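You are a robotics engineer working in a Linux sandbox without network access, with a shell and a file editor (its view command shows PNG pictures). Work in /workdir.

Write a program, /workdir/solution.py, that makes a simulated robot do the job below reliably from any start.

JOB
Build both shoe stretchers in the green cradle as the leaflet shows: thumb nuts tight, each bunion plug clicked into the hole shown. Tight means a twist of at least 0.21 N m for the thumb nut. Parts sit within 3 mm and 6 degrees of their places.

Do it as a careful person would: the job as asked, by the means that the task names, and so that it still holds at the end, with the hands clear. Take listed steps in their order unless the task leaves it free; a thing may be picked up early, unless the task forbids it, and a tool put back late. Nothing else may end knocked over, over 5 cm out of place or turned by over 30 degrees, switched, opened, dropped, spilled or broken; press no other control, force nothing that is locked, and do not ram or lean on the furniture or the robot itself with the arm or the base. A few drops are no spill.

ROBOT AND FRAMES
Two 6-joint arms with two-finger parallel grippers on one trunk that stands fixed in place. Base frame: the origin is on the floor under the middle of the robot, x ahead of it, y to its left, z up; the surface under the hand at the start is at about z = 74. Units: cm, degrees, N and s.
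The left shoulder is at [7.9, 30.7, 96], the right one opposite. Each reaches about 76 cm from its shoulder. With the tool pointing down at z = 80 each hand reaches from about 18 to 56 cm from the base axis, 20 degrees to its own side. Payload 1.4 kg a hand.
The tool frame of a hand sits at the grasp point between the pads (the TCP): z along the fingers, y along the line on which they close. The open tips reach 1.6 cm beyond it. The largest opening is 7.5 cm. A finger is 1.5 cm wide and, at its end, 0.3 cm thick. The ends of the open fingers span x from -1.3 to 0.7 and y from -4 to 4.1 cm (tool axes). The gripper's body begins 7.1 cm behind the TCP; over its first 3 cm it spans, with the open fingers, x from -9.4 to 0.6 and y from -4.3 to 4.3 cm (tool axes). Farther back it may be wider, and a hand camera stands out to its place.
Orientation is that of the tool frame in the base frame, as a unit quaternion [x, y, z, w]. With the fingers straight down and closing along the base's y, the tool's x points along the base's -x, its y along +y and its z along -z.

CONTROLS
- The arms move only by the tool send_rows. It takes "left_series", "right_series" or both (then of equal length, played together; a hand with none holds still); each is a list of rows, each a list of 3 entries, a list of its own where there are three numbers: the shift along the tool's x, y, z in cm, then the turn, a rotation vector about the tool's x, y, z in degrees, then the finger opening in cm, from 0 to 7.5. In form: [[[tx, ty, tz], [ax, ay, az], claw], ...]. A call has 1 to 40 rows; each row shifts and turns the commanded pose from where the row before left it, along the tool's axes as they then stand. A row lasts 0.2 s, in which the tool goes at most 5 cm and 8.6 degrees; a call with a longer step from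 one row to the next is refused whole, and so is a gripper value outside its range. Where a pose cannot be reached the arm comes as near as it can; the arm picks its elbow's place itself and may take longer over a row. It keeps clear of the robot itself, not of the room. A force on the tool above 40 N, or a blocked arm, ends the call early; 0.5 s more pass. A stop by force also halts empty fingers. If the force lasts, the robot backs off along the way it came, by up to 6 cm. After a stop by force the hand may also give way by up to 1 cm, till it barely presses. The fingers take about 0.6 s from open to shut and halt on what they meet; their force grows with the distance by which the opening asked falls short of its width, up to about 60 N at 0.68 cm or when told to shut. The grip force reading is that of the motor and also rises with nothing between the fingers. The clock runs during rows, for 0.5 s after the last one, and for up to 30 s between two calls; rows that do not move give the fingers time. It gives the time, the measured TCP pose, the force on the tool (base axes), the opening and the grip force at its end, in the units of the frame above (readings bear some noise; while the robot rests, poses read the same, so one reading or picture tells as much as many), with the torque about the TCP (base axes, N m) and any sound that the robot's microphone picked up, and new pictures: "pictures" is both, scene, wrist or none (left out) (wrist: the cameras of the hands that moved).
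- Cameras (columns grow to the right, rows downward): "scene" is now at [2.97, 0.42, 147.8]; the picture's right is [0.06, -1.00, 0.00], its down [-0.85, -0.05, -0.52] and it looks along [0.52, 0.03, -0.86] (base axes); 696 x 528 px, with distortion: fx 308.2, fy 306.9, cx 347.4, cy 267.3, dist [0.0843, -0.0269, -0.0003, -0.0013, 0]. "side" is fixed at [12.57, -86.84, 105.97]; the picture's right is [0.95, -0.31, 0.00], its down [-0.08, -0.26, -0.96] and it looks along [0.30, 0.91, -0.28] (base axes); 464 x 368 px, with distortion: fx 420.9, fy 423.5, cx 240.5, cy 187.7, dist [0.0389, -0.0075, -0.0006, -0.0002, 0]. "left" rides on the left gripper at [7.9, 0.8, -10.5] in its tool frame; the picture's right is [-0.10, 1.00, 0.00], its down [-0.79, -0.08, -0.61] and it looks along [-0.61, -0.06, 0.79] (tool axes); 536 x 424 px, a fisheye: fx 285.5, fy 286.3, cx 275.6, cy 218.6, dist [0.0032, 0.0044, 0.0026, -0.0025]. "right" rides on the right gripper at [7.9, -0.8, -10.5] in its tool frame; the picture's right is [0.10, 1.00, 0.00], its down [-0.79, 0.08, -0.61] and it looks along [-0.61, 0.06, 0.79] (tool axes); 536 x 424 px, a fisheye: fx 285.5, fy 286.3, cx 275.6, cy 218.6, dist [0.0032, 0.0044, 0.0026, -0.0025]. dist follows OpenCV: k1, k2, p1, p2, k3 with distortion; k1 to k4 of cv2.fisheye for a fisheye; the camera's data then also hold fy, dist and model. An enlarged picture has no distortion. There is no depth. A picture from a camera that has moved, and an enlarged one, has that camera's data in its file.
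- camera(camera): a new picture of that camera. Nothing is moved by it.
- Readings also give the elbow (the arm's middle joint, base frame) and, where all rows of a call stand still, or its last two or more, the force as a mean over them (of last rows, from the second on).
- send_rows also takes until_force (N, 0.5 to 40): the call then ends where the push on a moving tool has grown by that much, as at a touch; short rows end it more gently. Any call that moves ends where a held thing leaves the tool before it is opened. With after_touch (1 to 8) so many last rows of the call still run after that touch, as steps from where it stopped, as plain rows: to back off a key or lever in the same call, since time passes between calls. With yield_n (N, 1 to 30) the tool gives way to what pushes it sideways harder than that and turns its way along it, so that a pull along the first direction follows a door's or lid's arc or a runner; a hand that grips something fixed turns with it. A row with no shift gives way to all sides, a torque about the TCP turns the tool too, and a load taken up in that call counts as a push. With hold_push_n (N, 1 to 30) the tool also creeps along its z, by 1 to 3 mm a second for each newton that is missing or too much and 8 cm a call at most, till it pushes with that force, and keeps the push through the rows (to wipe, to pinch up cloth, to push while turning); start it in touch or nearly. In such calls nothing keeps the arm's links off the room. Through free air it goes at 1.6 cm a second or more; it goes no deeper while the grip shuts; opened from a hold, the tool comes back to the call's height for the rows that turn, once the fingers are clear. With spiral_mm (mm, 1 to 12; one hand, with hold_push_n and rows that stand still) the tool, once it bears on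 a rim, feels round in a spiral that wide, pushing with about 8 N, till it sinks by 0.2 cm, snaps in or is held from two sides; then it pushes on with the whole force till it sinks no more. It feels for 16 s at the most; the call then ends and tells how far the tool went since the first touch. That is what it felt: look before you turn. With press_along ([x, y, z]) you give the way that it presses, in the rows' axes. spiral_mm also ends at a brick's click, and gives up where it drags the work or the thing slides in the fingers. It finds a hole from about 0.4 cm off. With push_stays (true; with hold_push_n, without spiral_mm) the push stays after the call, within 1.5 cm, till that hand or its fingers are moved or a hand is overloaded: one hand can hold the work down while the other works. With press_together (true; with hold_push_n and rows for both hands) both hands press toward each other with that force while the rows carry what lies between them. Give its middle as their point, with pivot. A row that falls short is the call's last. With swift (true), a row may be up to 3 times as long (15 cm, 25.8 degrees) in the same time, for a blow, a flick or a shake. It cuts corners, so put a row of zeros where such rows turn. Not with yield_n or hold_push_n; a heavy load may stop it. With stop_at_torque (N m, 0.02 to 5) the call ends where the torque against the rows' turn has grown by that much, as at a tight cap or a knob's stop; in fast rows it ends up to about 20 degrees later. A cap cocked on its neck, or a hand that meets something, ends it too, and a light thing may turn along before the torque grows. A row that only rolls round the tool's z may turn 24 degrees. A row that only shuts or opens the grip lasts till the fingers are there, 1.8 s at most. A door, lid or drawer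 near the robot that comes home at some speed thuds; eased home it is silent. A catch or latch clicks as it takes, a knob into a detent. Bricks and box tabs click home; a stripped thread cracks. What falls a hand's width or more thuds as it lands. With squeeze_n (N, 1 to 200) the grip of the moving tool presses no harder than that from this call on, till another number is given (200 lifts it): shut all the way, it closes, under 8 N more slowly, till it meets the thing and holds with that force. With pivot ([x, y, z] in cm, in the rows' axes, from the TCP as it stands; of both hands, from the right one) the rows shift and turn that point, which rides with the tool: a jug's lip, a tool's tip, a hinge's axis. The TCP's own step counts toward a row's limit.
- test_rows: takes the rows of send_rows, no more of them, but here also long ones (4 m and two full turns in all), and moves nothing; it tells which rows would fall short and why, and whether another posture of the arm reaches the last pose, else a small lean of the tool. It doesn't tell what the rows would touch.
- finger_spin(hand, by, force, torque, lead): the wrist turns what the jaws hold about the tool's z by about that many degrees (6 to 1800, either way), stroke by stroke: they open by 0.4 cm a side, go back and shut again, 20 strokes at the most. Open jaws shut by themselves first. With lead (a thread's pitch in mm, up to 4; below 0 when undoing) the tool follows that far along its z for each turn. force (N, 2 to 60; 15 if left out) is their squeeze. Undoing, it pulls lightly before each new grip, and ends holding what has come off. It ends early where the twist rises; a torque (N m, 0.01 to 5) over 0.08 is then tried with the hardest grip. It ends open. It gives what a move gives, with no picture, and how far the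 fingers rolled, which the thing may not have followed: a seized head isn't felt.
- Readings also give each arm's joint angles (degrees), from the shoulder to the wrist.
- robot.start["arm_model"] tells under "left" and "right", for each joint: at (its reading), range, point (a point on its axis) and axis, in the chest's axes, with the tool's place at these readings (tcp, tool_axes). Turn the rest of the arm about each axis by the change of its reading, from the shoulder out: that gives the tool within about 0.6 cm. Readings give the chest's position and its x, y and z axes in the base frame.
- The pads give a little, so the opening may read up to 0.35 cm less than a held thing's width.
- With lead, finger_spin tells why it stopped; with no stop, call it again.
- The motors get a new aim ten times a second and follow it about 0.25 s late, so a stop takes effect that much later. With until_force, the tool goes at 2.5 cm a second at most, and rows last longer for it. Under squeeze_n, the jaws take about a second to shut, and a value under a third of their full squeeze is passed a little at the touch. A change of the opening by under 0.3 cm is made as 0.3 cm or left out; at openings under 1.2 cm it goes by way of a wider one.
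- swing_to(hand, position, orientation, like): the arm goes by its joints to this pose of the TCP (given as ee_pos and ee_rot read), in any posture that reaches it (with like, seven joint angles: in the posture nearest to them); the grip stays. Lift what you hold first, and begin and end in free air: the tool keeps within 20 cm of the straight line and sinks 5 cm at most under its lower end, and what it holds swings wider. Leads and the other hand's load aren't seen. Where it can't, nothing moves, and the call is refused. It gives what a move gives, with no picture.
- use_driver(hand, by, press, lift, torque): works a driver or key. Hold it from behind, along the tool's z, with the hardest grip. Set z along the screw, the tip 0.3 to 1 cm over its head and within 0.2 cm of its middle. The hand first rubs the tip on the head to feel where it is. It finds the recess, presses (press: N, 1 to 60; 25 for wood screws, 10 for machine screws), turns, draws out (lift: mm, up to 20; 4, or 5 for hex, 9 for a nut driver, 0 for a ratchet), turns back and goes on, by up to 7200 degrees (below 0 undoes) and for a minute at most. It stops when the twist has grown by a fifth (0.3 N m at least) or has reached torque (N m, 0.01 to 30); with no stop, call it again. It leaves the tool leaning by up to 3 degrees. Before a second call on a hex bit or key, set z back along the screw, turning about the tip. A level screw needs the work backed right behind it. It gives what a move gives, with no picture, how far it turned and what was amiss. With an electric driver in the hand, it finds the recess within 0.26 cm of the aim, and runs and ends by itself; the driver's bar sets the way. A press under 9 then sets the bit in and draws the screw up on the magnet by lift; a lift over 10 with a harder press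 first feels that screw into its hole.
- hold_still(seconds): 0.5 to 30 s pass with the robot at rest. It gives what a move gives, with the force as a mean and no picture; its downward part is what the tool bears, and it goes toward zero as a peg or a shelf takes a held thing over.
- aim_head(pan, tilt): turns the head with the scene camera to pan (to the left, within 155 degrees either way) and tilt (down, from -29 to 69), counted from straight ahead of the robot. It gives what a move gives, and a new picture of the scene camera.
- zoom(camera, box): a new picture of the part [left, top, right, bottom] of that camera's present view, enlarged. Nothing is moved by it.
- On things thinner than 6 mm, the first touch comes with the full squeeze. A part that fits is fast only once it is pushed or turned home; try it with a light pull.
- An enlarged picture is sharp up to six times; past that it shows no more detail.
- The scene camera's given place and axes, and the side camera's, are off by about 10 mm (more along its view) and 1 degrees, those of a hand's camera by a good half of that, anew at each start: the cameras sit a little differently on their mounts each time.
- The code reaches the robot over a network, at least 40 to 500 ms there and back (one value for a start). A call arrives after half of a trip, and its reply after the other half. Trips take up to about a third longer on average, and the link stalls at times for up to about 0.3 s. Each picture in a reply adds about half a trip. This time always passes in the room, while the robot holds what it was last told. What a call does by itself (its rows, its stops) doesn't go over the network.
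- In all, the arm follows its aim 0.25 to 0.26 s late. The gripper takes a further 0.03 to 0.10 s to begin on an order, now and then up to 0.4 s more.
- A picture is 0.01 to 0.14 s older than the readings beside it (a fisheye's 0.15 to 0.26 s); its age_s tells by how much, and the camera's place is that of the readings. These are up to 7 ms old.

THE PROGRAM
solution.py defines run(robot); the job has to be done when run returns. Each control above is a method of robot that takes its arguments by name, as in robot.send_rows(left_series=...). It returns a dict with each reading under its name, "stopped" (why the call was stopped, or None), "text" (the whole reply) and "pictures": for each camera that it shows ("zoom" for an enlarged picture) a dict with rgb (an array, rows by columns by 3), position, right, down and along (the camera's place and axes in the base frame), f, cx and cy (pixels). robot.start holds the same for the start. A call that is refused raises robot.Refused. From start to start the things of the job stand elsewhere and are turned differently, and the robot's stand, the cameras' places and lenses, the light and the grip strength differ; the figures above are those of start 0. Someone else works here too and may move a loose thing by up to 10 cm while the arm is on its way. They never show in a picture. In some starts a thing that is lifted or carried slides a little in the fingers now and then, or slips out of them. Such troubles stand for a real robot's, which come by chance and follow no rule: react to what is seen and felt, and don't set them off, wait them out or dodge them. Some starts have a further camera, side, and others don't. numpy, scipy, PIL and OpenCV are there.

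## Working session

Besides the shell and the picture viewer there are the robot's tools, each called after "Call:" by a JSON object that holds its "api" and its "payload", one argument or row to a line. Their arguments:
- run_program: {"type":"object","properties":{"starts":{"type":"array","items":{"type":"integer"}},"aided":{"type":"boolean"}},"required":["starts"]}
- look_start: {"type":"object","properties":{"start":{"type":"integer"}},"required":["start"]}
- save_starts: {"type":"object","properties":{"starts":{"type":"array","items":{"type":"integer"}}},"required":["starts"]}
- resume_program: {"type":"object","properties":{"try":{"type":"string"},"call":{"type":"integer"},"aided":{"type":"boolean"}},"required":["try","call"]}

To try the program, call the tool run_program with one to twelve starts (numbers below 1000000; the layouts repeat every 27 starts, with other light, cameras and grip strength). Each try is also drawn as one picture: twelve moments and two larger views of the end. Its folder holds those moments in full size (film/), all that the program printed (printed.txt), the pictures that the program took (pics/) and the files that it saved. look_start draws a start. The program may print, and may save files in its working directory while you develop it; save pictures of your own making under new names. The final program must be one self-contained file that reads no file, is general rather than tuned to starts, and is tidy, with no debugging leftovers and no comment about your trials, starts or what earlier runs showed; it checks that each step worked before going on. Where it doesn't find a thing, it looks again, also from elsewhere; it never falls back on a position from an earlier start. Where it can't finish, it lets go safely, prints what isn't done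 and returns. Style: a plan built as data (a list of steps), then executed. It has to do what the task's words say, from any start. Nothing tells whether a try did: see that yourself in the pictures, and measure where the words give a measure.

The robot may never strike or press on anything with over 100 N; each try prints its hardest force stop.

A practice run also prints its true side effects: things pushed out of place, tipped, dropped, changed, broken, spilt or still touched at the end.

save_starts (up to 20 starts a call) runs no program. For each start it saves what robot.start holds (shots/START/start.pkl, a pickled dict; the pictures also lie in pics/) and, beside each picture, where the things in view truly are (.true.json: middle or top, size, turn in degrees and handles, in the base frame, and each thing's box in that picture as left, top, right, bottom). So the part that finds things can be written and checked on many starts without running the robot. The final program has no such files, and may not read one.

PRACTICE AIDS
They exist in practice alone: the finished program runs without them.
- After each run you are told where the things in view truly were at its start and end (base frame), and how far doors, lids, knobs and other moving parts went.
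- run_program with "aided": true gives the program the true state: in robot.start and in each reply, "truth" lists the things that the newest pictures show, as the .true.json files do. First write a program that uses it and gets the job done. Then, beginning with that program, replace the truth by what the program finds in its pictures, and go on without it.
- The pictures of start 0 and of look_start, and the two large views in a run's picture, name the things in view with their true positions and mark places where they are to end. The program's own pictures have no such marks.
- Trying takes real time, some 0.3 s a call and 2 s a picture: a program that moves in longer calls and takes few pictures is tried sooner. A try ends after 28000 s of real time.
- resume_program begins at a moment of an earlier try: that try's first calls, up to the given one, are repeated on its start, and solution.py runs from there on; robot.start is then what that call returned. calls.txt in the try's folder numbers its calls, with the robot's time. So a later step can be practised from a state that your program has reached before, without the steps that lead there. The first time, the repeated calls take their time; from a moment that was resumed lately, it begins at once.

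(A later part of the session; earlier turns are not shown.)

```bash
cd /workdir; ls; wc -l p/*; cat p/10_geometry.py p/20_shapes.py
```

```text
G.json
T0.pkl
Ts.pkl
a1.py
a2.pkl
a2.py
a3.py
b1.py
b2.py
b3.py
b4.py
b5.py
c1.py
dev.py
devlib.py
ex.py
exp1.py
exp2.py
exp3.py
exp4.py
g1.py
g2.py
g3.py
g4.py
g5.py
geo.py
lst.py
mont.py
mounts.pkl
p
pics
runs
shots
solution.py
src
start0
t1.py
t2.py
things.pkl
viz
   87 p/10_geometry.py
  178 p/20_shapes.py
  210 p/30_vision.py
  245 p/40_arm.py
   86 p/50_kinds.py
  225 p/60_scene.py
  143 p/70_plan.py
 1174 total
"""Builds the two shoe stretchers of the leaflet in the green cradle.

All poses are 4x4 matrices in the bench frame: its origin lies on the board under the middle of the
cradle, x points away from the robot and z up. Lengths are in cm. A twist is a small shift and
rotation vector, in bench axes, about the origin of the thing that it moves.
"""
from collections import namedtuple

import cv2
import numpy as np
from scipy.spatial import ConvexHull
from scipy.spatial.transform import Rotation

DEG = np.pi / 180
X, Y, Z = np.eye(3)
RANDOM = np.random.default_rng(0)


class Trouble(Exception):
    """A move or a check did not work out."""


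# ---------------------------------------------------------------------------------- geometry

def unit(v):
    return v / (np.linalg.norm(v, axis=-1, keepdims=True) + 1e-12)


def turn(vector):
    return Rotation.from_rotvec(vector).as_matrix()


def rotvec(R):
    return Rotation.from_matrix(R).as_rotvec()


def pose(R=np.eye(3), p=np.zeros(3)):
    R, p = np.asarray(R, float), np.asarray(p, float)
    T = np.zeros(np.broadcast_shapes(R.shape[:-2], p.shape[:-1]) + (4, 4))
    T[..., :3, :3], T[..., :3, 3], T[..., 3, 3] = R, p, 1
    return T


def shift(x, y, z):
    return pose(p=[x, y, z])


def inverse(T):
    R = np.swapaxes(T[..., :3, :3], -1, -2)
    return pose(R, -(R @ T[..., :3, 3:])[..., 0])


def apply(T, points):
    return np.asarray(points, float) @ T[:3, :3].T + T[:3, 3]


def nudge(T, twist):
    return pose(turn(twist[3:]) @ T[:3, :3], T[:3, 3] + twist[:3])


def between(A, B):
    """The twist that takes pose A to pose B."""
    return np.r_[B[:3, 3] - A[:3, 3], rotvec(B[:3, :3] @ A[:3, :3].T)]


def carry(source, point):
    """The matrix that turns a twist about the point source into the same motion about another point."""
    A = np.eye(6)
    A[:3, 3:] = np.cross(point - source, np.eye(3))
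    return A


def upright(direction):
    """The least rotation that makes this direction point straight up."""
    axis = np.cross(direction, Z)
    angle = np.arctan2(np.linalg.norm(axis), direction[2])
    return turn(angle * (unit(axis) if np.linalg.norm(axis) > 1e-6 else X))


def spins(step):
    return turn(np.arange(0, 360, step)[:, None] * DEG * Z)


def doubt(across, up, lean, yaw):
    """The covariance of a pose, from its spreads in cm and degrees."""
    return np.diag(np.r_[across, across, up, lean * DEG, lean * DEG, yaw * DEG] ** 2)


# ---------------------------------------------------------------------------------- shapes

DECK, TABLE, LANE = 1.36, -0.87, 6.2
TOE_HOLES = [(-5.04, 3.6), (-2.44, 3.1), (0.16, 2.68), (1.86, 2.68), (3.56, 2.68)]
HOLE_LINE = 0.48


class Shape:
    """The edges of a thing, to lay over pictures, and its convex pieces, which hide and obstruct."""

    def __init__(self, step=0.06):
        self.corners, self.edges, self.pieces, self.step = np.zeros((0, 3)), [], [], step

    def loft(self, rings, material, splits=()):
        G = np.array(rings, float)
        count, n, first = len(G), G.shape[1], len(self.corners)
        self.corners = np.vstack([self.corners, G.reshape(-1, 3)])
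        H = np.roll(G, -1, 1)
        normals, middles = unit(np.cross(H[1:] - G[:-1], G[1:] - H[:-1])), (G[1:] + G[:-1]) / 2
        normals *= np.sign((normals * (middles - middles.mean(1, keepdims=True))).sum())
        caps = [unit(np.cross(G[i], H[i]).sum(0)) for i in (0, -1)]
        caps = [np.tile(c * np.sign(c @ (G[i].mean(0) - G.mean((0, 1)))), (1, n, 1)) for c, i in zip(caps, (0, -1))]
        faces = np.concatenate([caps[0], normals, caps[1]])
        for i in range(count):
            for j in range(n):
                a = first + i * n
                self.edges.append((a + j, a + (j + 1) % n, faces[i, j], faces[i + 1, j], material, False))
                if i < count - 1:
                    self.edges.append((a + j, a + n + j, normals[i, j - 1], normals[i, j], material, False))
        cuts = [0, *splits, count - 1]
        self.pieces += [G[a:b + 1].reshape(-1, 3) for a, b in zip(cuts, cuts[1:])]
        return self

    def box(self, x0, x1, y0, y1, z0, z1, material):
        return self.loft([[(x0, y0, z), (x1, y0, z), (x1, y1, z), (x0, y1, z)] for z in (z0, z1)], material)

    def turned(self, at, profile, material, axis=2, n=20):
        angles = np.arange(n) * 2 * np.pi / n
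        circle = np.c_[np.cos(angles), np.sin(angles), np.zeros(n)] * 2 / (1 + np.cos(np.pi / n))
        return self.loft([at + np.roll(r * circle + h * Z, (axis + 1) % 3, 1) for r, h in profile], material)

    def patch(self, rim, facing):
        """A dark flat patch on the surface."""
        rim, first = np.array(rim, float), len(self.corners)
        self.corners = np.vstack([self.corners, rim])
        for j in range(len(rim)):
            k = (j + 1) % len(rim)
            self.edges.append((first + j, first + k, facing, unit(rim[j] + rim[k] - 2 * rim.mean(0)), 'hole', True))
        return self

    def hole(self, at, radius, slope=0., up=1.):
        angles = np.arange(16) * np.pi / 8
        rim = at + 1.01 * radius * np.c_[np.cos(angles), np.sin(angles), slope * np.cos(angles)]
        return self.patch(rim, up * unit(np.array([-slope, 0, 1.])))

    def done(self):
        a, b, face1, face2, material, flat = map(np.array, zip(*self.edges))
        along = self.corners[b] - self.corners[a]
        counts = np.maximum(1, np.round(np.linalg.norm(along, axis=1) / self.step)).astype(int)
        counts[(face1 * face2).sum(1) > 0.99999] = 0
        e = np.repeat(np.arange(len(a)), counts)
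        self.tangents = along[e] / counts[e, None]
        order = np.arange(len(e)) - np.repeat(np.cumsum(counts) - counts, counts) + 0.5
        self.points = self.corners[a[e]] + self.tangents * order[:, None]
        self.face1, self.face2, self.material, self.flat = face1[e], face2[e], material[e], flat[e]
        self.sharp = (self.face1 * self.face2).sum(1) < 0.5
        self.outward = np.where(self.flat[:, None], self.face2, self.face1 + self.face2)
        self.middle = (self.corners.min(0) + self.corners.max(0)) / 2
        self.radius = np.linalg.norm(self.corners - self.middle, axis=1).max()
        self.solids = []
        for piece in self.pieces:
            planes = ConvexHull(piece).equations
            planes = planes[np.unique(np.round(planes, 3), axis=0, return_index=True)[1]]
            centre = (piece.max(0) + piece.min(0)) / 2
            self.solids.append((planes, centre, np.linalg.norm(piece - centre, axis=1).max()))
        return self

    def hides(self, eye, points, grow):
        """Which points have this shape between them and the eye, all in the shape's own frame."""
        hidden, rays = np.zeros(len(points), bool), points - eye
        squares = (rays * rays).sum(1)
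        for planes, centre, radius in self.solids:
            nearest = eye + np.clip(rays @ (centre - eye) / squares, 0, 1)[:, None] * rays
            i = np.flatnonzero((((nearest - centre) ** 2).sum(1) < (radius + grow + 0.05) ** 2) & ~hidden)
            if len(i):
                rate = rays[i] @ planes[:, :3].T
                rate[np.abs(rate) < 1e-9] = 1e-9
                t = (grow - planes[:, :3] @ eye - planes[:, 3]) / rate
                hidden[i] = np.where(rate < 0, t, 0).max(1).clip(0) < np.where(rate > 0, t, 1).min(1).clip(None, 1)
        return hidden

    def distance(self, points):
        """A lower bound on the distance of each point from the shape, below zero inside it."""
        return np.min([(points @ planes[:, :3].T + planes[:, 3]).max(-1) for planes, _, _ in self.solids], 0)


def bench_shape():
    s = Shape(0.1).box(-15.4, 15.4, -11.93, 11.93, 0, DECK - 0.02, 'green')
    s.box(-17.86, 17.84, -43.85, 43.85, TABLE + 0.05, 0, 'board')
    for side in (1, -1):
        y, foot = side * LANE, DECK - 0.02
        for k in (1, -1):
            s.box(5.03, 11., *sorted([y + k * 2.9, y + k * 3.32]), foot, DECK + 0.48, 'rail')
            s.box(-10.81, -6.09, *sorted([y + k * 1.91, y + k * 2.27]), foot, DECK + 0.55, 'rail')
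            s.box(*sorted([-8.45 + k * 2., -8.45 + k * 2.36]), y - 1.91, y + 1.91, foot, DECK + 0.55, 'rail')
        s.box(-11.45, 11.45, side * 40.46 - 1.4, side * 40.46 + 1.4, 0, 1.31, 'rack')
        for x in (-9, -3, 3, 9):
            s.hole([x, side * 40.46, 1.31], 0.33)
    return s.done()


def leaflet_shape():
    """The sheet lies in its own xy plane, with x running up from its foot."""
    s = Shape(0.2).box(0, 30.1, -20.6, 20.6, -0.2, 0, 'rail')
    for rim in ([(8.13, -7.07), (8.13, -12.43), (1.13, -12.45), (1.13, -7.05)],
                [(24.97, 16.19), (24.01, 11.73), (18.95, 13.7), (20.11, 18.41)],
                [(9., 11.7), (7.4, 6.2), (1.4, 8.8), (3., 14.4)]):
        s.patch([(x, y, 0) for x, y in rim], Z)
    return s.done()


def spindle_shape():
    s = Shape().box(3.06, 11.95, -2.77, 2.77, 0, 0.52, 'metal').box(2.65, 4.7, -0.62, 0.62, 0, 2.28, 'metal')
    s.box(-10.27, -6.63, -1.75, 1.75, 0, 2.1, 'metal')
    pins = [(x, k * 2.12, 0.5, top) for x, top in ((6.2, 3.81), (10.5, 3.39)) for k in (1, -1)]
    for x, y, foot, top in pins + [(-9.4, 0, 2.1, 6.35), (-7.3, 0, 2.1, 3.93)]:
        s.turned([x, y, 0], [(0.29, foot), (0.29, top - 0.15), (0.2, top)], 'pin')
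    s.turned(1.36 * Z, [(0.33, -13.), (0.33, 2.65)], 'rod', axis=0)
    return s.turned(1.36 * Z, [(0.78, -14.98), (1.24, -14.7), (1.24, -13.31), (0.78, -13.02)], 'black', axis=0).done()


def toe_shape(side, wood):
    rings = []
    for x, y, z in [(-6.65, 1.36, 3.6), (-3.65, 1.56, 3.6), (-1.43, 1.77, 2.68), (1.5, 1.77, 2.68),
                    (3.5, 1.6, 2.68), (5., 1.08, 2.68), (6., 0.36, 2.25), (6.65, -0.91, 1.83)]:
        r = 0.5 if x > 6.5 else 0.88
        bend = [(x, y - r + r * np.cos(a), z - r + r * np.sin(a)) for a in np.linspace(0, np.pi / 2, 5)]
        rings.append([(x, -1.8, 0), (x, y, 0), *bend, (x, -1.8, z)])
    s = Shape().loft(np.array(rings) * [1, side, 1], wood, splits=[2])
    for i, (x, z) in enumerate(TOE_HOLES):
        s.hole([x, -HOLE_LINE * side, z], 0.32, slope=-0.414 * (i == 1))
    return s.done()


def heel_shape(wood):
    rings, r = [], 0.52
    for d, z in [(0, 0)] + [(r - r * np.cos(a), 2.8 - r + r * np.sin(a)) for a in np.linspace(0, np.pi / 2, 4)]:
        back = [(-0.49 - (2.6 - d) * np.cos(a), (2.69 - d) * np.sin(a), z) for a in np.linspace(-90, 90, 17) * DEG]
        rings.append([(3.21, d - 2.7, z), *back, (3.21, 2.7 - d, z)])
    return Shape().loft(rings, wood).hole([0, 0, 2.8], 0.34).hole([2.1, 0, 2.8], 0.34).done()


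def nut_shape():
    s = Shape().turned([0, 0, 0], [(1.4, -0.9), (1.4, 0.9)], 'brass', n=32)
    return s.hole([0, 0, 0.9], 0.3).hole([0, 0, -0.9], 0.3, up=-1.).done()


def plug_shape(r, material):
    """The origin lies under the head, where the stem begins."""
    s = Shape(0.04).turned([0, 0, 0], [(r, 0), (r, 0.84), (0.72 * r, 1.26), (0.2 * r, 1.4)], material, n=28)
    return s.turned([0, 0, 0], [(0.17, -0.8), (0.26, -0.65), (0.26, 0)], material, n=14).done()


FINGER_RINGS = [(1.6, -0.22, 0.6, 0.03, 0.23), (1.5, -0.34, 0.7, 0, 0.29), (-1.05, -2.5, 0.7, 0, 0.73),
                (-3.6, -5.3, 0.7, 0.2, 1.78), (-4.8, -8.9, 0.7, 0.3, 2.28), (-5.8, -8.9, 0.7, 0.4, 2.45)]


def finger_shape(side):
    """In the tool's axes, with the pad at y = 0."""
    rings = [[(x0, y0, z), (x1, y0, z), (x1, y1, z), (x0, y1, z)] for z, x0, x1, y0, y1 in FINGER_RINGS]
    return Shape().loft(np.array(rings) * [1, side, 1], 'finger', splits=[2, 3]).done()


BENCH, LEAFLET = bench_shape(), leaflet_shape()
FINGERS = {side: finger_shape(side) for side in (1, -1)}
PALM = Shape(0.5).box(-9.4, 0.8, -5.2, 5.2, -10., -5.8, 'finger').done()
```

```bash
cd /workdir; cat p/30_vision.py p/40_arm.py
```

```text
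# ---------------------------------------------------------------------------------- vision

# How an outline of each material shows: weights on the step, from outside to inside, of
# log(R/G), log(G/B) and log brightness, and on the size of the brightness step whatever its sign.
CONTRAST = {
    'green': (-4, 0, 0, 0), 'board': (0, 5, 0, 0), 'metal': (0, -5, 0, 0.5), 'pin': (0, -4, 0, 1.5),
    'rod': (0, -3, 0, 0), 'cedar': (4, 0, 0, 0.5), 'beech': (2, 2, 0, 2.5), 'rack': (4, 0, -1, 0.5),
    'blue': (-1.2, -1.2, 0, 0), 'black': (0, -1, -1.3, 0), 'brass': (1, 2.5, 0, 0.3), 'hole': (0, 0, -2, 0),
    'rail': (0, 0, 0, 2.5), 'crease': (0, 0, 0, 2.5), 'finger': (0, 0, -1.3, 0),
}
PIXEL_NOISE = 2.
Outline = namedtuple('Outline', 'points pixels normals materials')


def tones(rgb):
    f = np.log(rgb + 8)
    return np.stack([f[..., 0] - f[..., 1], f[..., 1] - f[..., 2], f.mean(-1)], -1)


def sample(image, pixels):
    pixels = pixels.astype(np.float32)
    return cv2.remap(image, pixels[..., 0], pixels[..., 1], cv2.INTER_LINEAR, borderMode=cv2.BORDER_REPLICATE)


class Body:
    """A shape at a pose that is known within a covariance."""

    def __init__(self, shape, T, cov=None, grow=-0.02):
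        self.shape, self.T, self.cov, self.grow = shape, T, cov, grow
        self.match, self.shown = 0., 0


class View:
    """A picture, the pose of its camera and the parts of the hand that are in it."""

    def __init__(self, picture, to_bench=np.eye(4)):
        u, _, v = np.linalg.svd(np.array([picture['right'], picture['down'], picture['along']], float).T)
        self.T = to_bench @ pose(u @ v, picture['position'])
        self.focal = np.array([picture['f'], picture.get('fy', picture['f'])])
        self.centre = np.array([picture['cx'], picture['cy']])
        self.model, self.dist = picture.get('model'), picture.get('dist')
        self.rgb = cv2.GaussianBlur(np.asarray(picture['rgb'], np.float32), (0, 0), 0.6)
        self.hand = []

    def project(self, points):
        P = (points - self.T[:3, 3]) @ self.T[:3, :3]
        x, y, z, k = P[..., 0], P[..., 1], P[..., 2], self.dist
        if self.model == 'fisheye':
            r = np.hypot(x, y) + 1e-9
            t = np.arctan2(r, z)
            s = t * t
            scale = t * (1 + s * (k[0] + s * (k[1] + s * (k[2] + s * k[3])))) / r
            return np.stack([x * scale, y * scale], -1) * self.focal + self.centre
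        x, y = x / np.maximum(z, 0.1), y / np.maximum(z, 0.1)
        if self.model == 'radial':
            s = np.minimum(x * x + y * y, 2.2)
            g = 1 + s * (k[0] + s * (k[1] + s * k[4]))
            x, y = (x * g + 2 * k[2] * x * y + k[3] * (s + 2 * x * x), y * g + k[2] * (s + 2 * y * y) + 2 * k[3] * x * y)
        return np.stack([x, y], -1) * self.focal + self.centre

    def inside(self, pixels):
        ok = ((pixels > 3) & (pixels < np.array(self.rgb.shape[1::-1]) - 4)).all(-1)
        return ok & (np.linalg.norm(pixels - self.centre, axis=-1) < 285) if self.model == 'fisheye' else ok

    def clear(self, points, bodies):
        """Which points are hidden neither by the bodies nor by the hand."""
        ok = np.ones(len(points), bool)
        for body in [*self.hand, *bodies]:
            N = inverse(body.T)
            ok[ok] = ~body.shape.hides(apply(N, self.T[:3, 3]), apply(N, points[ok]), body.grow)
        return ok

    def outline(self, body):
        """The edge points of a body that face the camera, a few pixels apart."""
        s, R = body.shape, body.T[:3, :3]
        rays = apply(inverse(body.T), self.T[:3, 3]) - s.points
        front1, front2 = np.einsum('ij,ij->i', rays, s.face1) > 0, np.einsum('ij,ij->i', rays, s.face2) > 0
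        rim = (front1 != front2) | s.flat
        i = np.flatnonzero(np.where(s.flat, front1, rim | (front1 & front2 & s.sharp)))
        points = apply(body.T, s.points[i])
        pixels = self.project(points)
        along = self.project(points + s.tangents[i] @ R.T) - pixels
        ok = self.inside(pixels)
        run = np.cumsum(ok * np.minimum((1 + s.flat[i]) * np.linalg.norm(along, axis=1) / 3, 1))
        ok &= np.diff(np.floor(run), prepend=0) > 0
        i, points, pixels, along = i[ok], points[ok], pixels[ok], along[ok]
        normals = unit(np.c_[-along[:, 1], along[:, 0]])
        normals[((self.project(points + 0.01 * s.outward[i] @ R.T) - pixels) * normals).sum(1) < 0] *= -1
        return Outline(points, pixels, normals, np.where(rim[i], s.material[i], 'crease'))

    def edges(self, line, reach):
        """Along each normal of an outline: the offsets of the likeliest edges and how well they suit."""
        steps = np.arange(-reach - 3, reach + 4)
        rays = line.pixels[:, None] + steps[:, None] * line.normals[:, None]
        aside = (line.normals[:, ::-1] * [-1, 1])[:, None]
        profile = sum(sample(self.rgb, rays + k * aside) for k in (-1, 0, 1)) / 3
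        slope = np.linalg.norm(profile[:, 2:] - profile[:, :-2], axis=2)
        before, here, after = slope[:, 1:-3], slope[:, 2:-2], slope[:, 3:-1]
        F = tones(profile)
        step = (F[:, :-6] + F[:, 1:-5] - F[:, 5:-1] - F[:, 6:]) / 2
        weights = np.array([CONTRAST[m] for m in line.materials])
        suit = (step * weights[:, None, :3]).sum(2) + np.abs(step[..., 2]) * weights[:, 3:]
        suit = np.where((here > before) & (here >= after), np.clip(suit - 0.1, 0, 1) * here / (here + 8), 0)
        offsets = steps[3:-3] + 0.5 * (after - before) / np.maximum(2 * here - before - after, 1e-6)
        best = np.argsort(-suit, 1)[:, :4]
        return np.take_along_axis(offsets, best, 1), np.take_along_axis(suit, best, 1)

    def gradient(self, line):
        """How far each point moves along its normal, in pixels, for a shift along each bench axis."""
        return np.stack([((self.project(line.points + 1e-3 * e) - line.pixels) * line.normals).sum(1) * 1e3
                         for e in (X, Y, Z)], 1)


def search(J, offsets, suit, reach):
    """The parameters, each of unit spread, that lay the most outline points on edges."""
    pick = RANDOM.permutation(len(J))[:250]
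    J, offsets, suit = J[pick], offsets[pick], suit[pick]
    grid, n = np.arange(-reach - 1, reach + 1.1, 0.5), J.shape[1]
    mean, best, spread = np.zeros(n), np.zeros(n), np.eye(n)
    for width in np.geomspace(max(reach / 6, 1.2), 1, 6):
        table = (suit[:, None] * np.exp(-0.5 * ((grid[:, None] - offsets[:, None]) / width) ** 2)).max(2)
        table[:, [0, -1]] = 0
        tries = np.vstack([best, mean + RANDOM.standard_normal((600, n)) @ spread.T])
        at = np.clip(np.round((tries @ J.T + reach + 1) * 2), 0, len(grid) - 1).astype(int)
        score = table[np.arange(len(J)), at].sum(1) * 60 / max(len(J), 60) - 0.25 * (tries ** 2).sum(1)
        top = tries[np.argsort(-score)[:25]]
        best, mean = top[0], (top.mean(0) + top[0]) / 2
        spread = np.linalg.cholesky(1.5 * np.cov(top.T) + 1e-3 * np.eye(n))
    return best


def root(cov):
    values, vectors = np.linalg.eigh(cov)
    return vectors * np.sqrt(np.maximum(values, 0))


def align(views, bodies, others=(), eye=None, held=None):
    """Moves the bodies, within their covariances, till their outlines lie on the edges in the views.

    The others only hide things. The eye is a body that carries the camera, the hand and the held
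    body along; it is moved as well. Sets each body's cov, match (0 to 1) and shown (points in view).
    """
    movers = [b for b in (*bodies, eye) if b is not None and b.cov is not None]
    blocks = {b: slice(6 * i, 6 * i + 6) for i, b in enumerate(movers)}
    priors = {b: (b.T, root(b.cov)) for b in movers}
    riders = [(r, inverse(eye.T) @ r.T) for v in views for r in (v, *v.hand, held) if r] if eye else []
    z = np.zeros(6 * len(movers))

    def place():
        for b, (T, spread) in priors.items():
            b.T = nudge(T, spread @ z[blocks[b]])
        for rider, T in riders:
            rider.T = nudge(eye.T @ T, priors[held][1] @ z[blocks[held]]) if rider is held else eye.T @ T

    def measure(chosen, span):
        rows = []
        for view in views:
            lines = [view.outline(b) for b in chosen]
            ok = view.clear(np.vstack([line.points for line in lines]), [*bodies, *others])
            for b, line, keep in zip(chosen, lines, np.split(ok, np.cumsum([len(line.points) for line in lines]))):
                if keep.sum() >= 4:
                    line = Outline(*[column[keep] for column in line])
                    g, J = view.gradient(line), np.zeros((keep.sum(), len(z)))
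                    for mover, sign in ((b, 1), (None if b is held else eye, -1)):
                        if mover in blocks:
                            lever = np.cross(line.points - mover.T[:3, 3], g)
                            J[:, blocks[mover]] = sign * np.c_[g, lever] @ priors[mover][1]
                    rows.append((b, view, line, J))
        if not rows:
            return None
        J = np.vstack([row[3] for row in rows])
        reach = 4 if span is None else int(np.clip(3 * np.percentile(np.linalg.norm(J[:, span], axis=1), 80) + 2, 4, 50))
        offsets, suit = map(np.vstack, zip(*[view.edges(line, reach) for _, view, line, _ in rows]))
        return J, offsets, suit, reach, np.concatenate([[bodies.index(row[0])] * len(row[3]) for row in rows])

    vague = [b for b in bodies if b.cov is not None and b.cov[0, 0] + b.cov[1, 1] > 0.12 ** 2]
    for mover in [eye] * (eye is not None) + vague:
        chosen = [b for b in bodies if b is not held and b not in vague] if mover is eye else [mover]
        for scale in (1., 0.3):
            seen = measure(chosen, blocks[mover]) if chosen else None
            if seen is None or seen[3] <= 4:
                break
            J, offsets, suit, reach, _ = seen
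            z[blocks[mover]] += scale * search(scale * J[:, blocks[mover]], offsets, suit, reach)
            place()
            if reach < 12:
                break
    info, weight, owner = np.eye(len(z)), np.zeros(0), np.zeros(0)
    for widths in ((2.5, 2, 1.5, 1.2), (1.2, 1, 1, 1)):
        seen = measure(bodies, None)
        if seen is None:
            break
        J, offsets, suit, _, owner = seen
        dz = np.zeros(len(z))
        for width in widths:
            votes = suit * np.exp(-0.5 * ((offsets - (J @ dz)[:, None]) / width) ** 2)
            total = votes.sum(1)
            aim, weight = (votes * offsets).sum(1) / (total + 1e-12), total / (total + 0.15)
            info = J.T @ (J * weight[:, None]) / PIXEL_NOISE ** 2 + np.eye(len(z))
            dz = np.linalg.solve(info, J.T @ (weight * aim) / PIXEL_NOISE ** 2 - z)
        z += dz
        place()
    posterior = np.linalg.inv(info)
    for b, (_, spread) in priors.items():
        b.cov = spread @ posterior[blocks[b], blocks[b]] @ spread.T
    for i, b in enumerate(bodies):
        b.shown = int((owner == i).sum())
        b.match = weight[owner == i].mean() if b.shown else 0.


# ---------------------------------------------------------------------------------- arms

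JOINTS = [0, 1, 3, 4, 5, 6]
PLAY = np.array([0.22, 0.09, 0.07, 0.06, 0.09, 0.09]) * DEG      # half the backlash of each joint
FRICTION = np.array([0.27, 0.65, 0.55, 0.45, 0.4, 0.4]) * DEG    # how far each joint trails its aim
# Spreads of the errors of an arm: its foot, joint zeros, sag, joint scales, backlash, the links,
# the camera's mount, and what is left over near one posture, at the joints and at the tool.
FLAWS = np.r_[[1.] * 3, [1. * DEG] * 3, [1.7 * DEG] * 6, [0.5 * DEG] * 6, [0.6 * DEG] * 6, [0.05 * DEG] * 6,
              [0.15 * DEG] * 15, [0.5] * 3, [0.5 * DEG] * 3, [0.07 * DEG] * 6, [0.05] * 3, [0.12 * DEG] * 3]


class Chain:
    """The geometry of one arm, as its motors count it."""

    def __init__(self, model, chest):
        self.q0, self.limits = np.array(model['at'])[JOINTS] * DEG, np.array(model['range'])[JOINTS] * DEG
        self.points = apply(chest, np.array(model['point'])[JOINTS])
        self.axes = unit(np.array(model['axis'])[JOINTS]) @ chest[:3, :3].T
        u, _, v = np.linalg.svd(np.array(model['tool_axes']).T)
        self.T0 = chest @ pose(u @ v, model['tcp'])
        foot, shoulder, elbow, wrist, across, roll = self.points
        crossing = roll + self.axes[5] * ((across - roll) @ self.axes[5])
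        self.crossing = apply(inverse(self.T0), crossing)
        self.shoulder = np.hypot(*(shoulder - foot)[:2]), shoulder[2]
        self.links = np.linalg.norm(elbow - shoulder), np.linalg.norm(wrist - elbow)
        self.wrist = np.linalg.norm(crossing - wrist)
        self.zero, self.signs = np.zeros(6), np.ones(6)
        self.signs = np.sign(self.solve(self.forward(self.q0 + 0.01)[0]) - self.solve(self.T0))
        self.zero = self.q0 - self.solve(self.T0)

    def forward(self, q):
        """The tool's pose, its Jacobian and the frames of the links, each with its origin on its joint."""
        T, links = np.eye(4), []
        for R, point in zip(turn(self.axes * (q - self.q0)[:, None]), self.points):
            T = T @ pose(R, point - R @ point)
            links.append(pose(T[:3, :3], apply(T, point)))
        links, T = np.array(links), T @ self.T0
        axes = (links[:, :3, :3] @ self.axes[..., None])[..., 0]
        return T, np.vstack([np.cross(axes, T[:3, 3] - links[:, :3, 3]).T, axes.T]), links

    def solve(self, T):
        """Joint angles for any array of poses; the elbow comes out straight where they are too far."""
        x, a = T[..., :3, 0], T[..., :3, 2]
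        W = T[..., :3, :3] @ self.crossing + T[..., :3, 3]
        dx, dy = W[..., 0] - self.points[0, 0], W[..., 1] - self.points[0, 1]
        bearing = np.arctan2(dy, dx)
        c, s = np.cos(bearing), np.sin(bearing)
        pitch = np.arctan2(a[..., 0] * c + a[..., 1] * s, -a[..., 2])
        cp, sp = np.cos(pitch), np.sin(pitch)
        ahead = np.stack([c * cp, s * cp, sp], -1)
        roll = np.arctan2((x * np.cross(a, ahead)).sum(-1), -(x * ahead).sum(-1))
        r = np.hypot(dx, dy) - self.shoulder[0] - self.wrist * sp
        h = W[..., 2] - self.shoulder[1] + self.wrist * cp
        upper, lower = self.links
        bend = np.arccos(np.clip((r * r + h * h - upper ** 2 - lower ** 2) / (2 * upper * lower), -1, 1))
        rise = np.arctan2(h, r) + np.arctan2(lower * np.sin(bend), upper + lower * np.cos(bend))
        side = np.arcsin(np.clip(a[..., 1] * c - a[..., 0] * s, -1, 1))
        return np.stack([-bearing, -rise, bend, rise - bend - pitch, side, roll], -1) * self.signs + self.zero

    def slack(self, q):
        """How many degrees the joints keep from their ends, and the elbow from being nearly straight."""
        ends = np.minimum(q - self.limits[:, 0], self.limits[:, 1] - q).min(-1)
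        return np.minimum(ends, q[..., 2] - self.zero[2] - 12 * DEG) / DEG


class Arm:
    """One arm. It learns from pictures where its tool truly is, and leads its joints against their friction."""

    def __init__(self, robot, name):
        self.robot, self.name, self.to_bench = robot, name, np.eye(4)
        self.chain = self.geometry()
        self.flaws, self.cov = np.zeros(len(FLAWS)), np.diag(FLAWS ** 2)
        self.q, self.play = self.chain.q0, np.zeros(6)
        self.bias, self.friction = np.zeros(6), FRICTION.copy()
        self.aim, self.claw, self.squeeze, self.held = None, robot.start[name + '_gripper_width'], None, None
        self.read(robot.start)
        self.camera = inverse(self.read_pose) @ View(robot.start['pictures'][name]).T
        self.mount = np.eye(4)

    def geometry(self):
        start = self.robot.start
        chest = pose(np.array(start['chest axes']).T, start['chest position'])
        return Chain(start['arm_model'][self.name], self.to_bench @ chest)

    def refer_to(self, to_bench):
        self.to_bench = to_bench
        self.chain = self.geometry()

    def read(self, reply, path=()):
        """Takes over the readings of a reply; the path tells from which side each joint came."""
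        self.reply, self.width = reply, reply[self.name + '_gripper_width']
        R = Rotation.from_quat(reply[self.name + '_ee_rot']).as_matrix()
        self.read_pose = self.to_bench @ pose(R, reply[self.name + '_ee_pos'])
        q = np.array(reply[self.name + '_joint angles'])[JOINTS] * DEG
        T, J, _ = self.chain.forward(q)
        weights = np.r_[[0.04 * DEG / 0.015] * 3, [1.] * 3] ** 2
        q = q + np.linalg.solve(J.T @ (J * weights[:, None]) + np.eye(6), J.T @ (weights * between(T, self.read_pose)))
        steps = np.diff([self.q, *path, q], axis=0)
        if len(path):
            steps = np.vstack([steps[:-2], steps[-2:].sum(0)]) if len(path) == 1 else steps[:-1]
        for step in steps:
            self.play = np.clip(self.play - step / PLAY, -1, 1)
        moved = np.linalg.norm(q - self.q)
        keep = np.r_[np.ones(len(FLAWS) - 12), [np.exp(-moved / (3 * DEG))] * 6, [np.exp(-moved / (25 * DEG))] * 6]
        self.flaws = self.flaws * keep
        self.cov = self.cov * np.outer(keep, keep) + np.diag((1 - keep ** 2) * FLAWS ** 2)
        self.q = q

    def model(self, q, play):
        """The true pose of the tool at these motor angles, its Jacobian, and how the flaws bear on it."""
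        T, J, links = self.chain.forward(q)
        T = T @ self.mount
        lever = np.cross(T[:3, 3] - 10 * T[:3, 2] - links[:, :3, 3], -Z) / 30
        tilts = [carry(L[:3, 3], T[:3, 3])[:, 3:] @ L[:3, :3] for L in links[:5]]
        effect = np.hstack([carry(links[0, :3, 3], T[:3, 3]), J, J * (lever * J[3:].T).sum(1), J * (q - self.chain.q0),
                            J * play, *tilts, np.kron(np.eye(2), T[:3, :3]), J, np.eye(6)])
        return nudge(T, effect @ self.flaws + J @ (PLAY * play)), J, effect

    def tool(self):
        return self.model(self.q, self.play)[0]

    def tool_cov(self):
        effect = self.model(self.q, self.play)[2]
        return effect @ self.cov @ effect.T

    def learn(self, T, cov):
        """Takes in that the tool was seen at T, within cov."""
        expected, _, effect = self.model(self.q, self.play)
        prior = effect @ self.cov @ effect.T
        gain = self.cov @ effect.T @ np.linalg.inv(prior)
        self.cov = self.cov - gain @ (prior - cov) @ gain.T
        for _ in range(3):
            self.flaws = self.flaws + gain @ between(self.tool(), T)

    def rough_joints(self, tools):
        """Nearly the joint angles for an array of true tool poses."""
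        foot = shift(*self.chain.points[0])
        return self.chain.solve(foot @ inverse(nudge(foot, self.flaws[:6])) @ tools) - self.flaws[6:12]

    def joints(self, T, play=np.zeros(6)):
        """The motor angles that bring the tool truly to T."""
        q = self.rough_joints(T)
        for _ in range(10):
            if self.chain.slack(q) < -8:
                break
            now, J, _ = self.model(q, play)
            step = np.linalg.solve(J, between(now, T))
            q = q + step * min(1, 0.2 / (np.abs(step).max() + 1e-9))
            if np.abs(step).max() < 1e-4:
                if self.chain.slack(q) > 1.5:
                    return q
                break
        raise Trouble(f'the {self.name} arm does not reach that far')

    def reset(self, q=None):
        """Sets the commanded pose afresh, by default to where the arm stands, which takes any push off it."""
        self.aim = self.q + self.bias if q is None else q
        T = inverse(self.to_bench) @ self.chain.forward(self.aim)[0]
        self.read(self.robot.swing_to(hand=self.name, position=T[:3, 3].tolist(), like=np.insert(self.aim / DEG, 2, 0).tolist(),
                                      orientation=Rotation.from_matrix(T[:3, :3]).as_quat().tolist()))

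    def send(self, aims, claw=None, path=(), **options):
        """Commands these motor angles, one for each row. Returns why the call was stopped, if it was."""
        self.claw = self.claw if claw is None else float(np.clip(claw, 0, 7.5))
        rows, T = [], self.chain.forward(self.aim)[0]
        for aim in aims:
            first, goal = self.aim, self.chain.forward(aim)[0]
            step = between(T, goal)
            parts = int(max(np.linalg.norm(step[:3]) / 4.5, np.linalg.norm(step[3:]) / (8 * DEG))) + 1
            for k in range(1, parts + 1):
                after = goal if k == parts else self.chain.forward(first + (aim - first) * k / parts)[0]
                row = inverse(T) @ after
                rows.append([row[:3, 3].tolist(), (rotvec(row[:3, :3]) / DEG).tolist(), self.claw])
                T = after
            self.aim = aim
        for k in range(0, len(rows), 40):
            reply = self.robot.send_rows(**{self.name + '_series': rows[k:k + 40]}, **options)
            if reply['stopped']:
                break
        self.read(reply, () if reply['stopped'] else path)
        if reply['stopped'] or 'hold_push_n' in options:
            self.aim = None
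        return reply['stopped']

    def follow(self, path, claw=None, **options):
        """Takes the links through these joint angles, each motor leading by its friction and backlash."""
        if self.aim is None:
            self.reset()
        before, last, aims = self.q, self.q + PLAY * self.play, []
        way, aim = np.zeros(6), self.aim
        for q in path:
            moving = np.abs(q - last) > 0.04 * DEG
            way, last = np.where(moving, np.sign(q - last), way), np.where(moving, q, last)
            aim = np.where(way != 0, q + self.bias + way * (self.friction + PLAY), aim)
            aims.append(aim)
        stopped = self.send(aims, claw, path, **options)
        if stopped:
            raise Trouble(f'the {self.name} arm was {stopped}')
        surprise = np.clip(self.aim - self.q - self.bias - way * self.friction, -DEG, DEG) * np.abs(way)
        stuck = (self.q - before) * way < 0.03 * DEG if len(path) == 1 else np.zeros(6, bool)
        surprise = np.where(stuck, way * np.maximum(surprise * way, 0.2 * DEG), surprise)
        self.bias = np.clip(self.bias + 0.45 * surprise, -2.5 * DEG, 2.5 * DEG)
        self.friction = np.clip(self.friction + 0.25 * surprise * way, 0.5 * FRICTION, 2 * FRICTION)

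    def line(self, A, B, step=1.5):
        """Joint angles along the straight way from one tool pose to another."""
        twist = between(A, B)
        count = int(max(np.linalg.norm(twist[:3]) / step, np.linalg.norm(twist[3:]) / (6 * DEG))) + 1
        return [self.joints(nudge(A, twist * k / count)) for k in range(1, count + 1)]

    def move(self, T, claw=None, step=1.5):
        self.follow(self.line(self.tool(), T, step), claw)

    def settle(self, T, within=0.06, height=0.15, tries=8):
        """Corrects the tool's pose till it is close enough to T."""
        for _ in range(tries):
            now, J, _ = self.model(self.q, self.play)
            miss = between(now, T)
            posed = abs(miss[2]) < height and np.linalg.norm(miss[3:]) < within * 12 * DEG
            if posed and np.hypot(*miss[:2]) < within:
                return True
            step = np.linalg.solve(J, miss)
            if posed and np.hypot(*miss[:2]) < 0.16:
                wrist = np.linalg.solve(J[:2, 3:5].T @ J[:2, 3:5] + 9 * np.eye(2), J[:2, 3:5].T @ miss[:2])
                if np.linalg.norm(J[:2, 3:5] @ wrist - miss[:2]) < within / 2:
                    step = np.r_[0, 0, 0, wrist, 0]
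            self.follow([self.q + PLAY * self.play + step])
        return False

    def grip(self, claw, squeeze=None, wait=1):
        """Opens or shuts the fingers while the arm stays where it is."""
        if self.aim is None:
            self.reset()
        self.send([self.aim] * wait, claw, **({'squeeze_n': squeeze} if squeeze else {}))

    def picture(self, box=None):
        """A view from the hand's camera, posed by the arm's model."""
        reply = self.robot.zoom(camera=self.name, box=box) if box else self.robot.camera(camera=self.name)
        view, tool = View(next(iter(reply['pictures'].values()))), self.tool()
        view.T, view.width = tool @ inverse(self.mount) @ self.camera, self.width
        view.hand = [Body(shape, tool @ shift(0, side * self.width / 2, 0), grow=0.12) for side, shape in FINGERS.items()]
        view.hand.append(Body(PALM, tool, grow=0.2))
        return view
```

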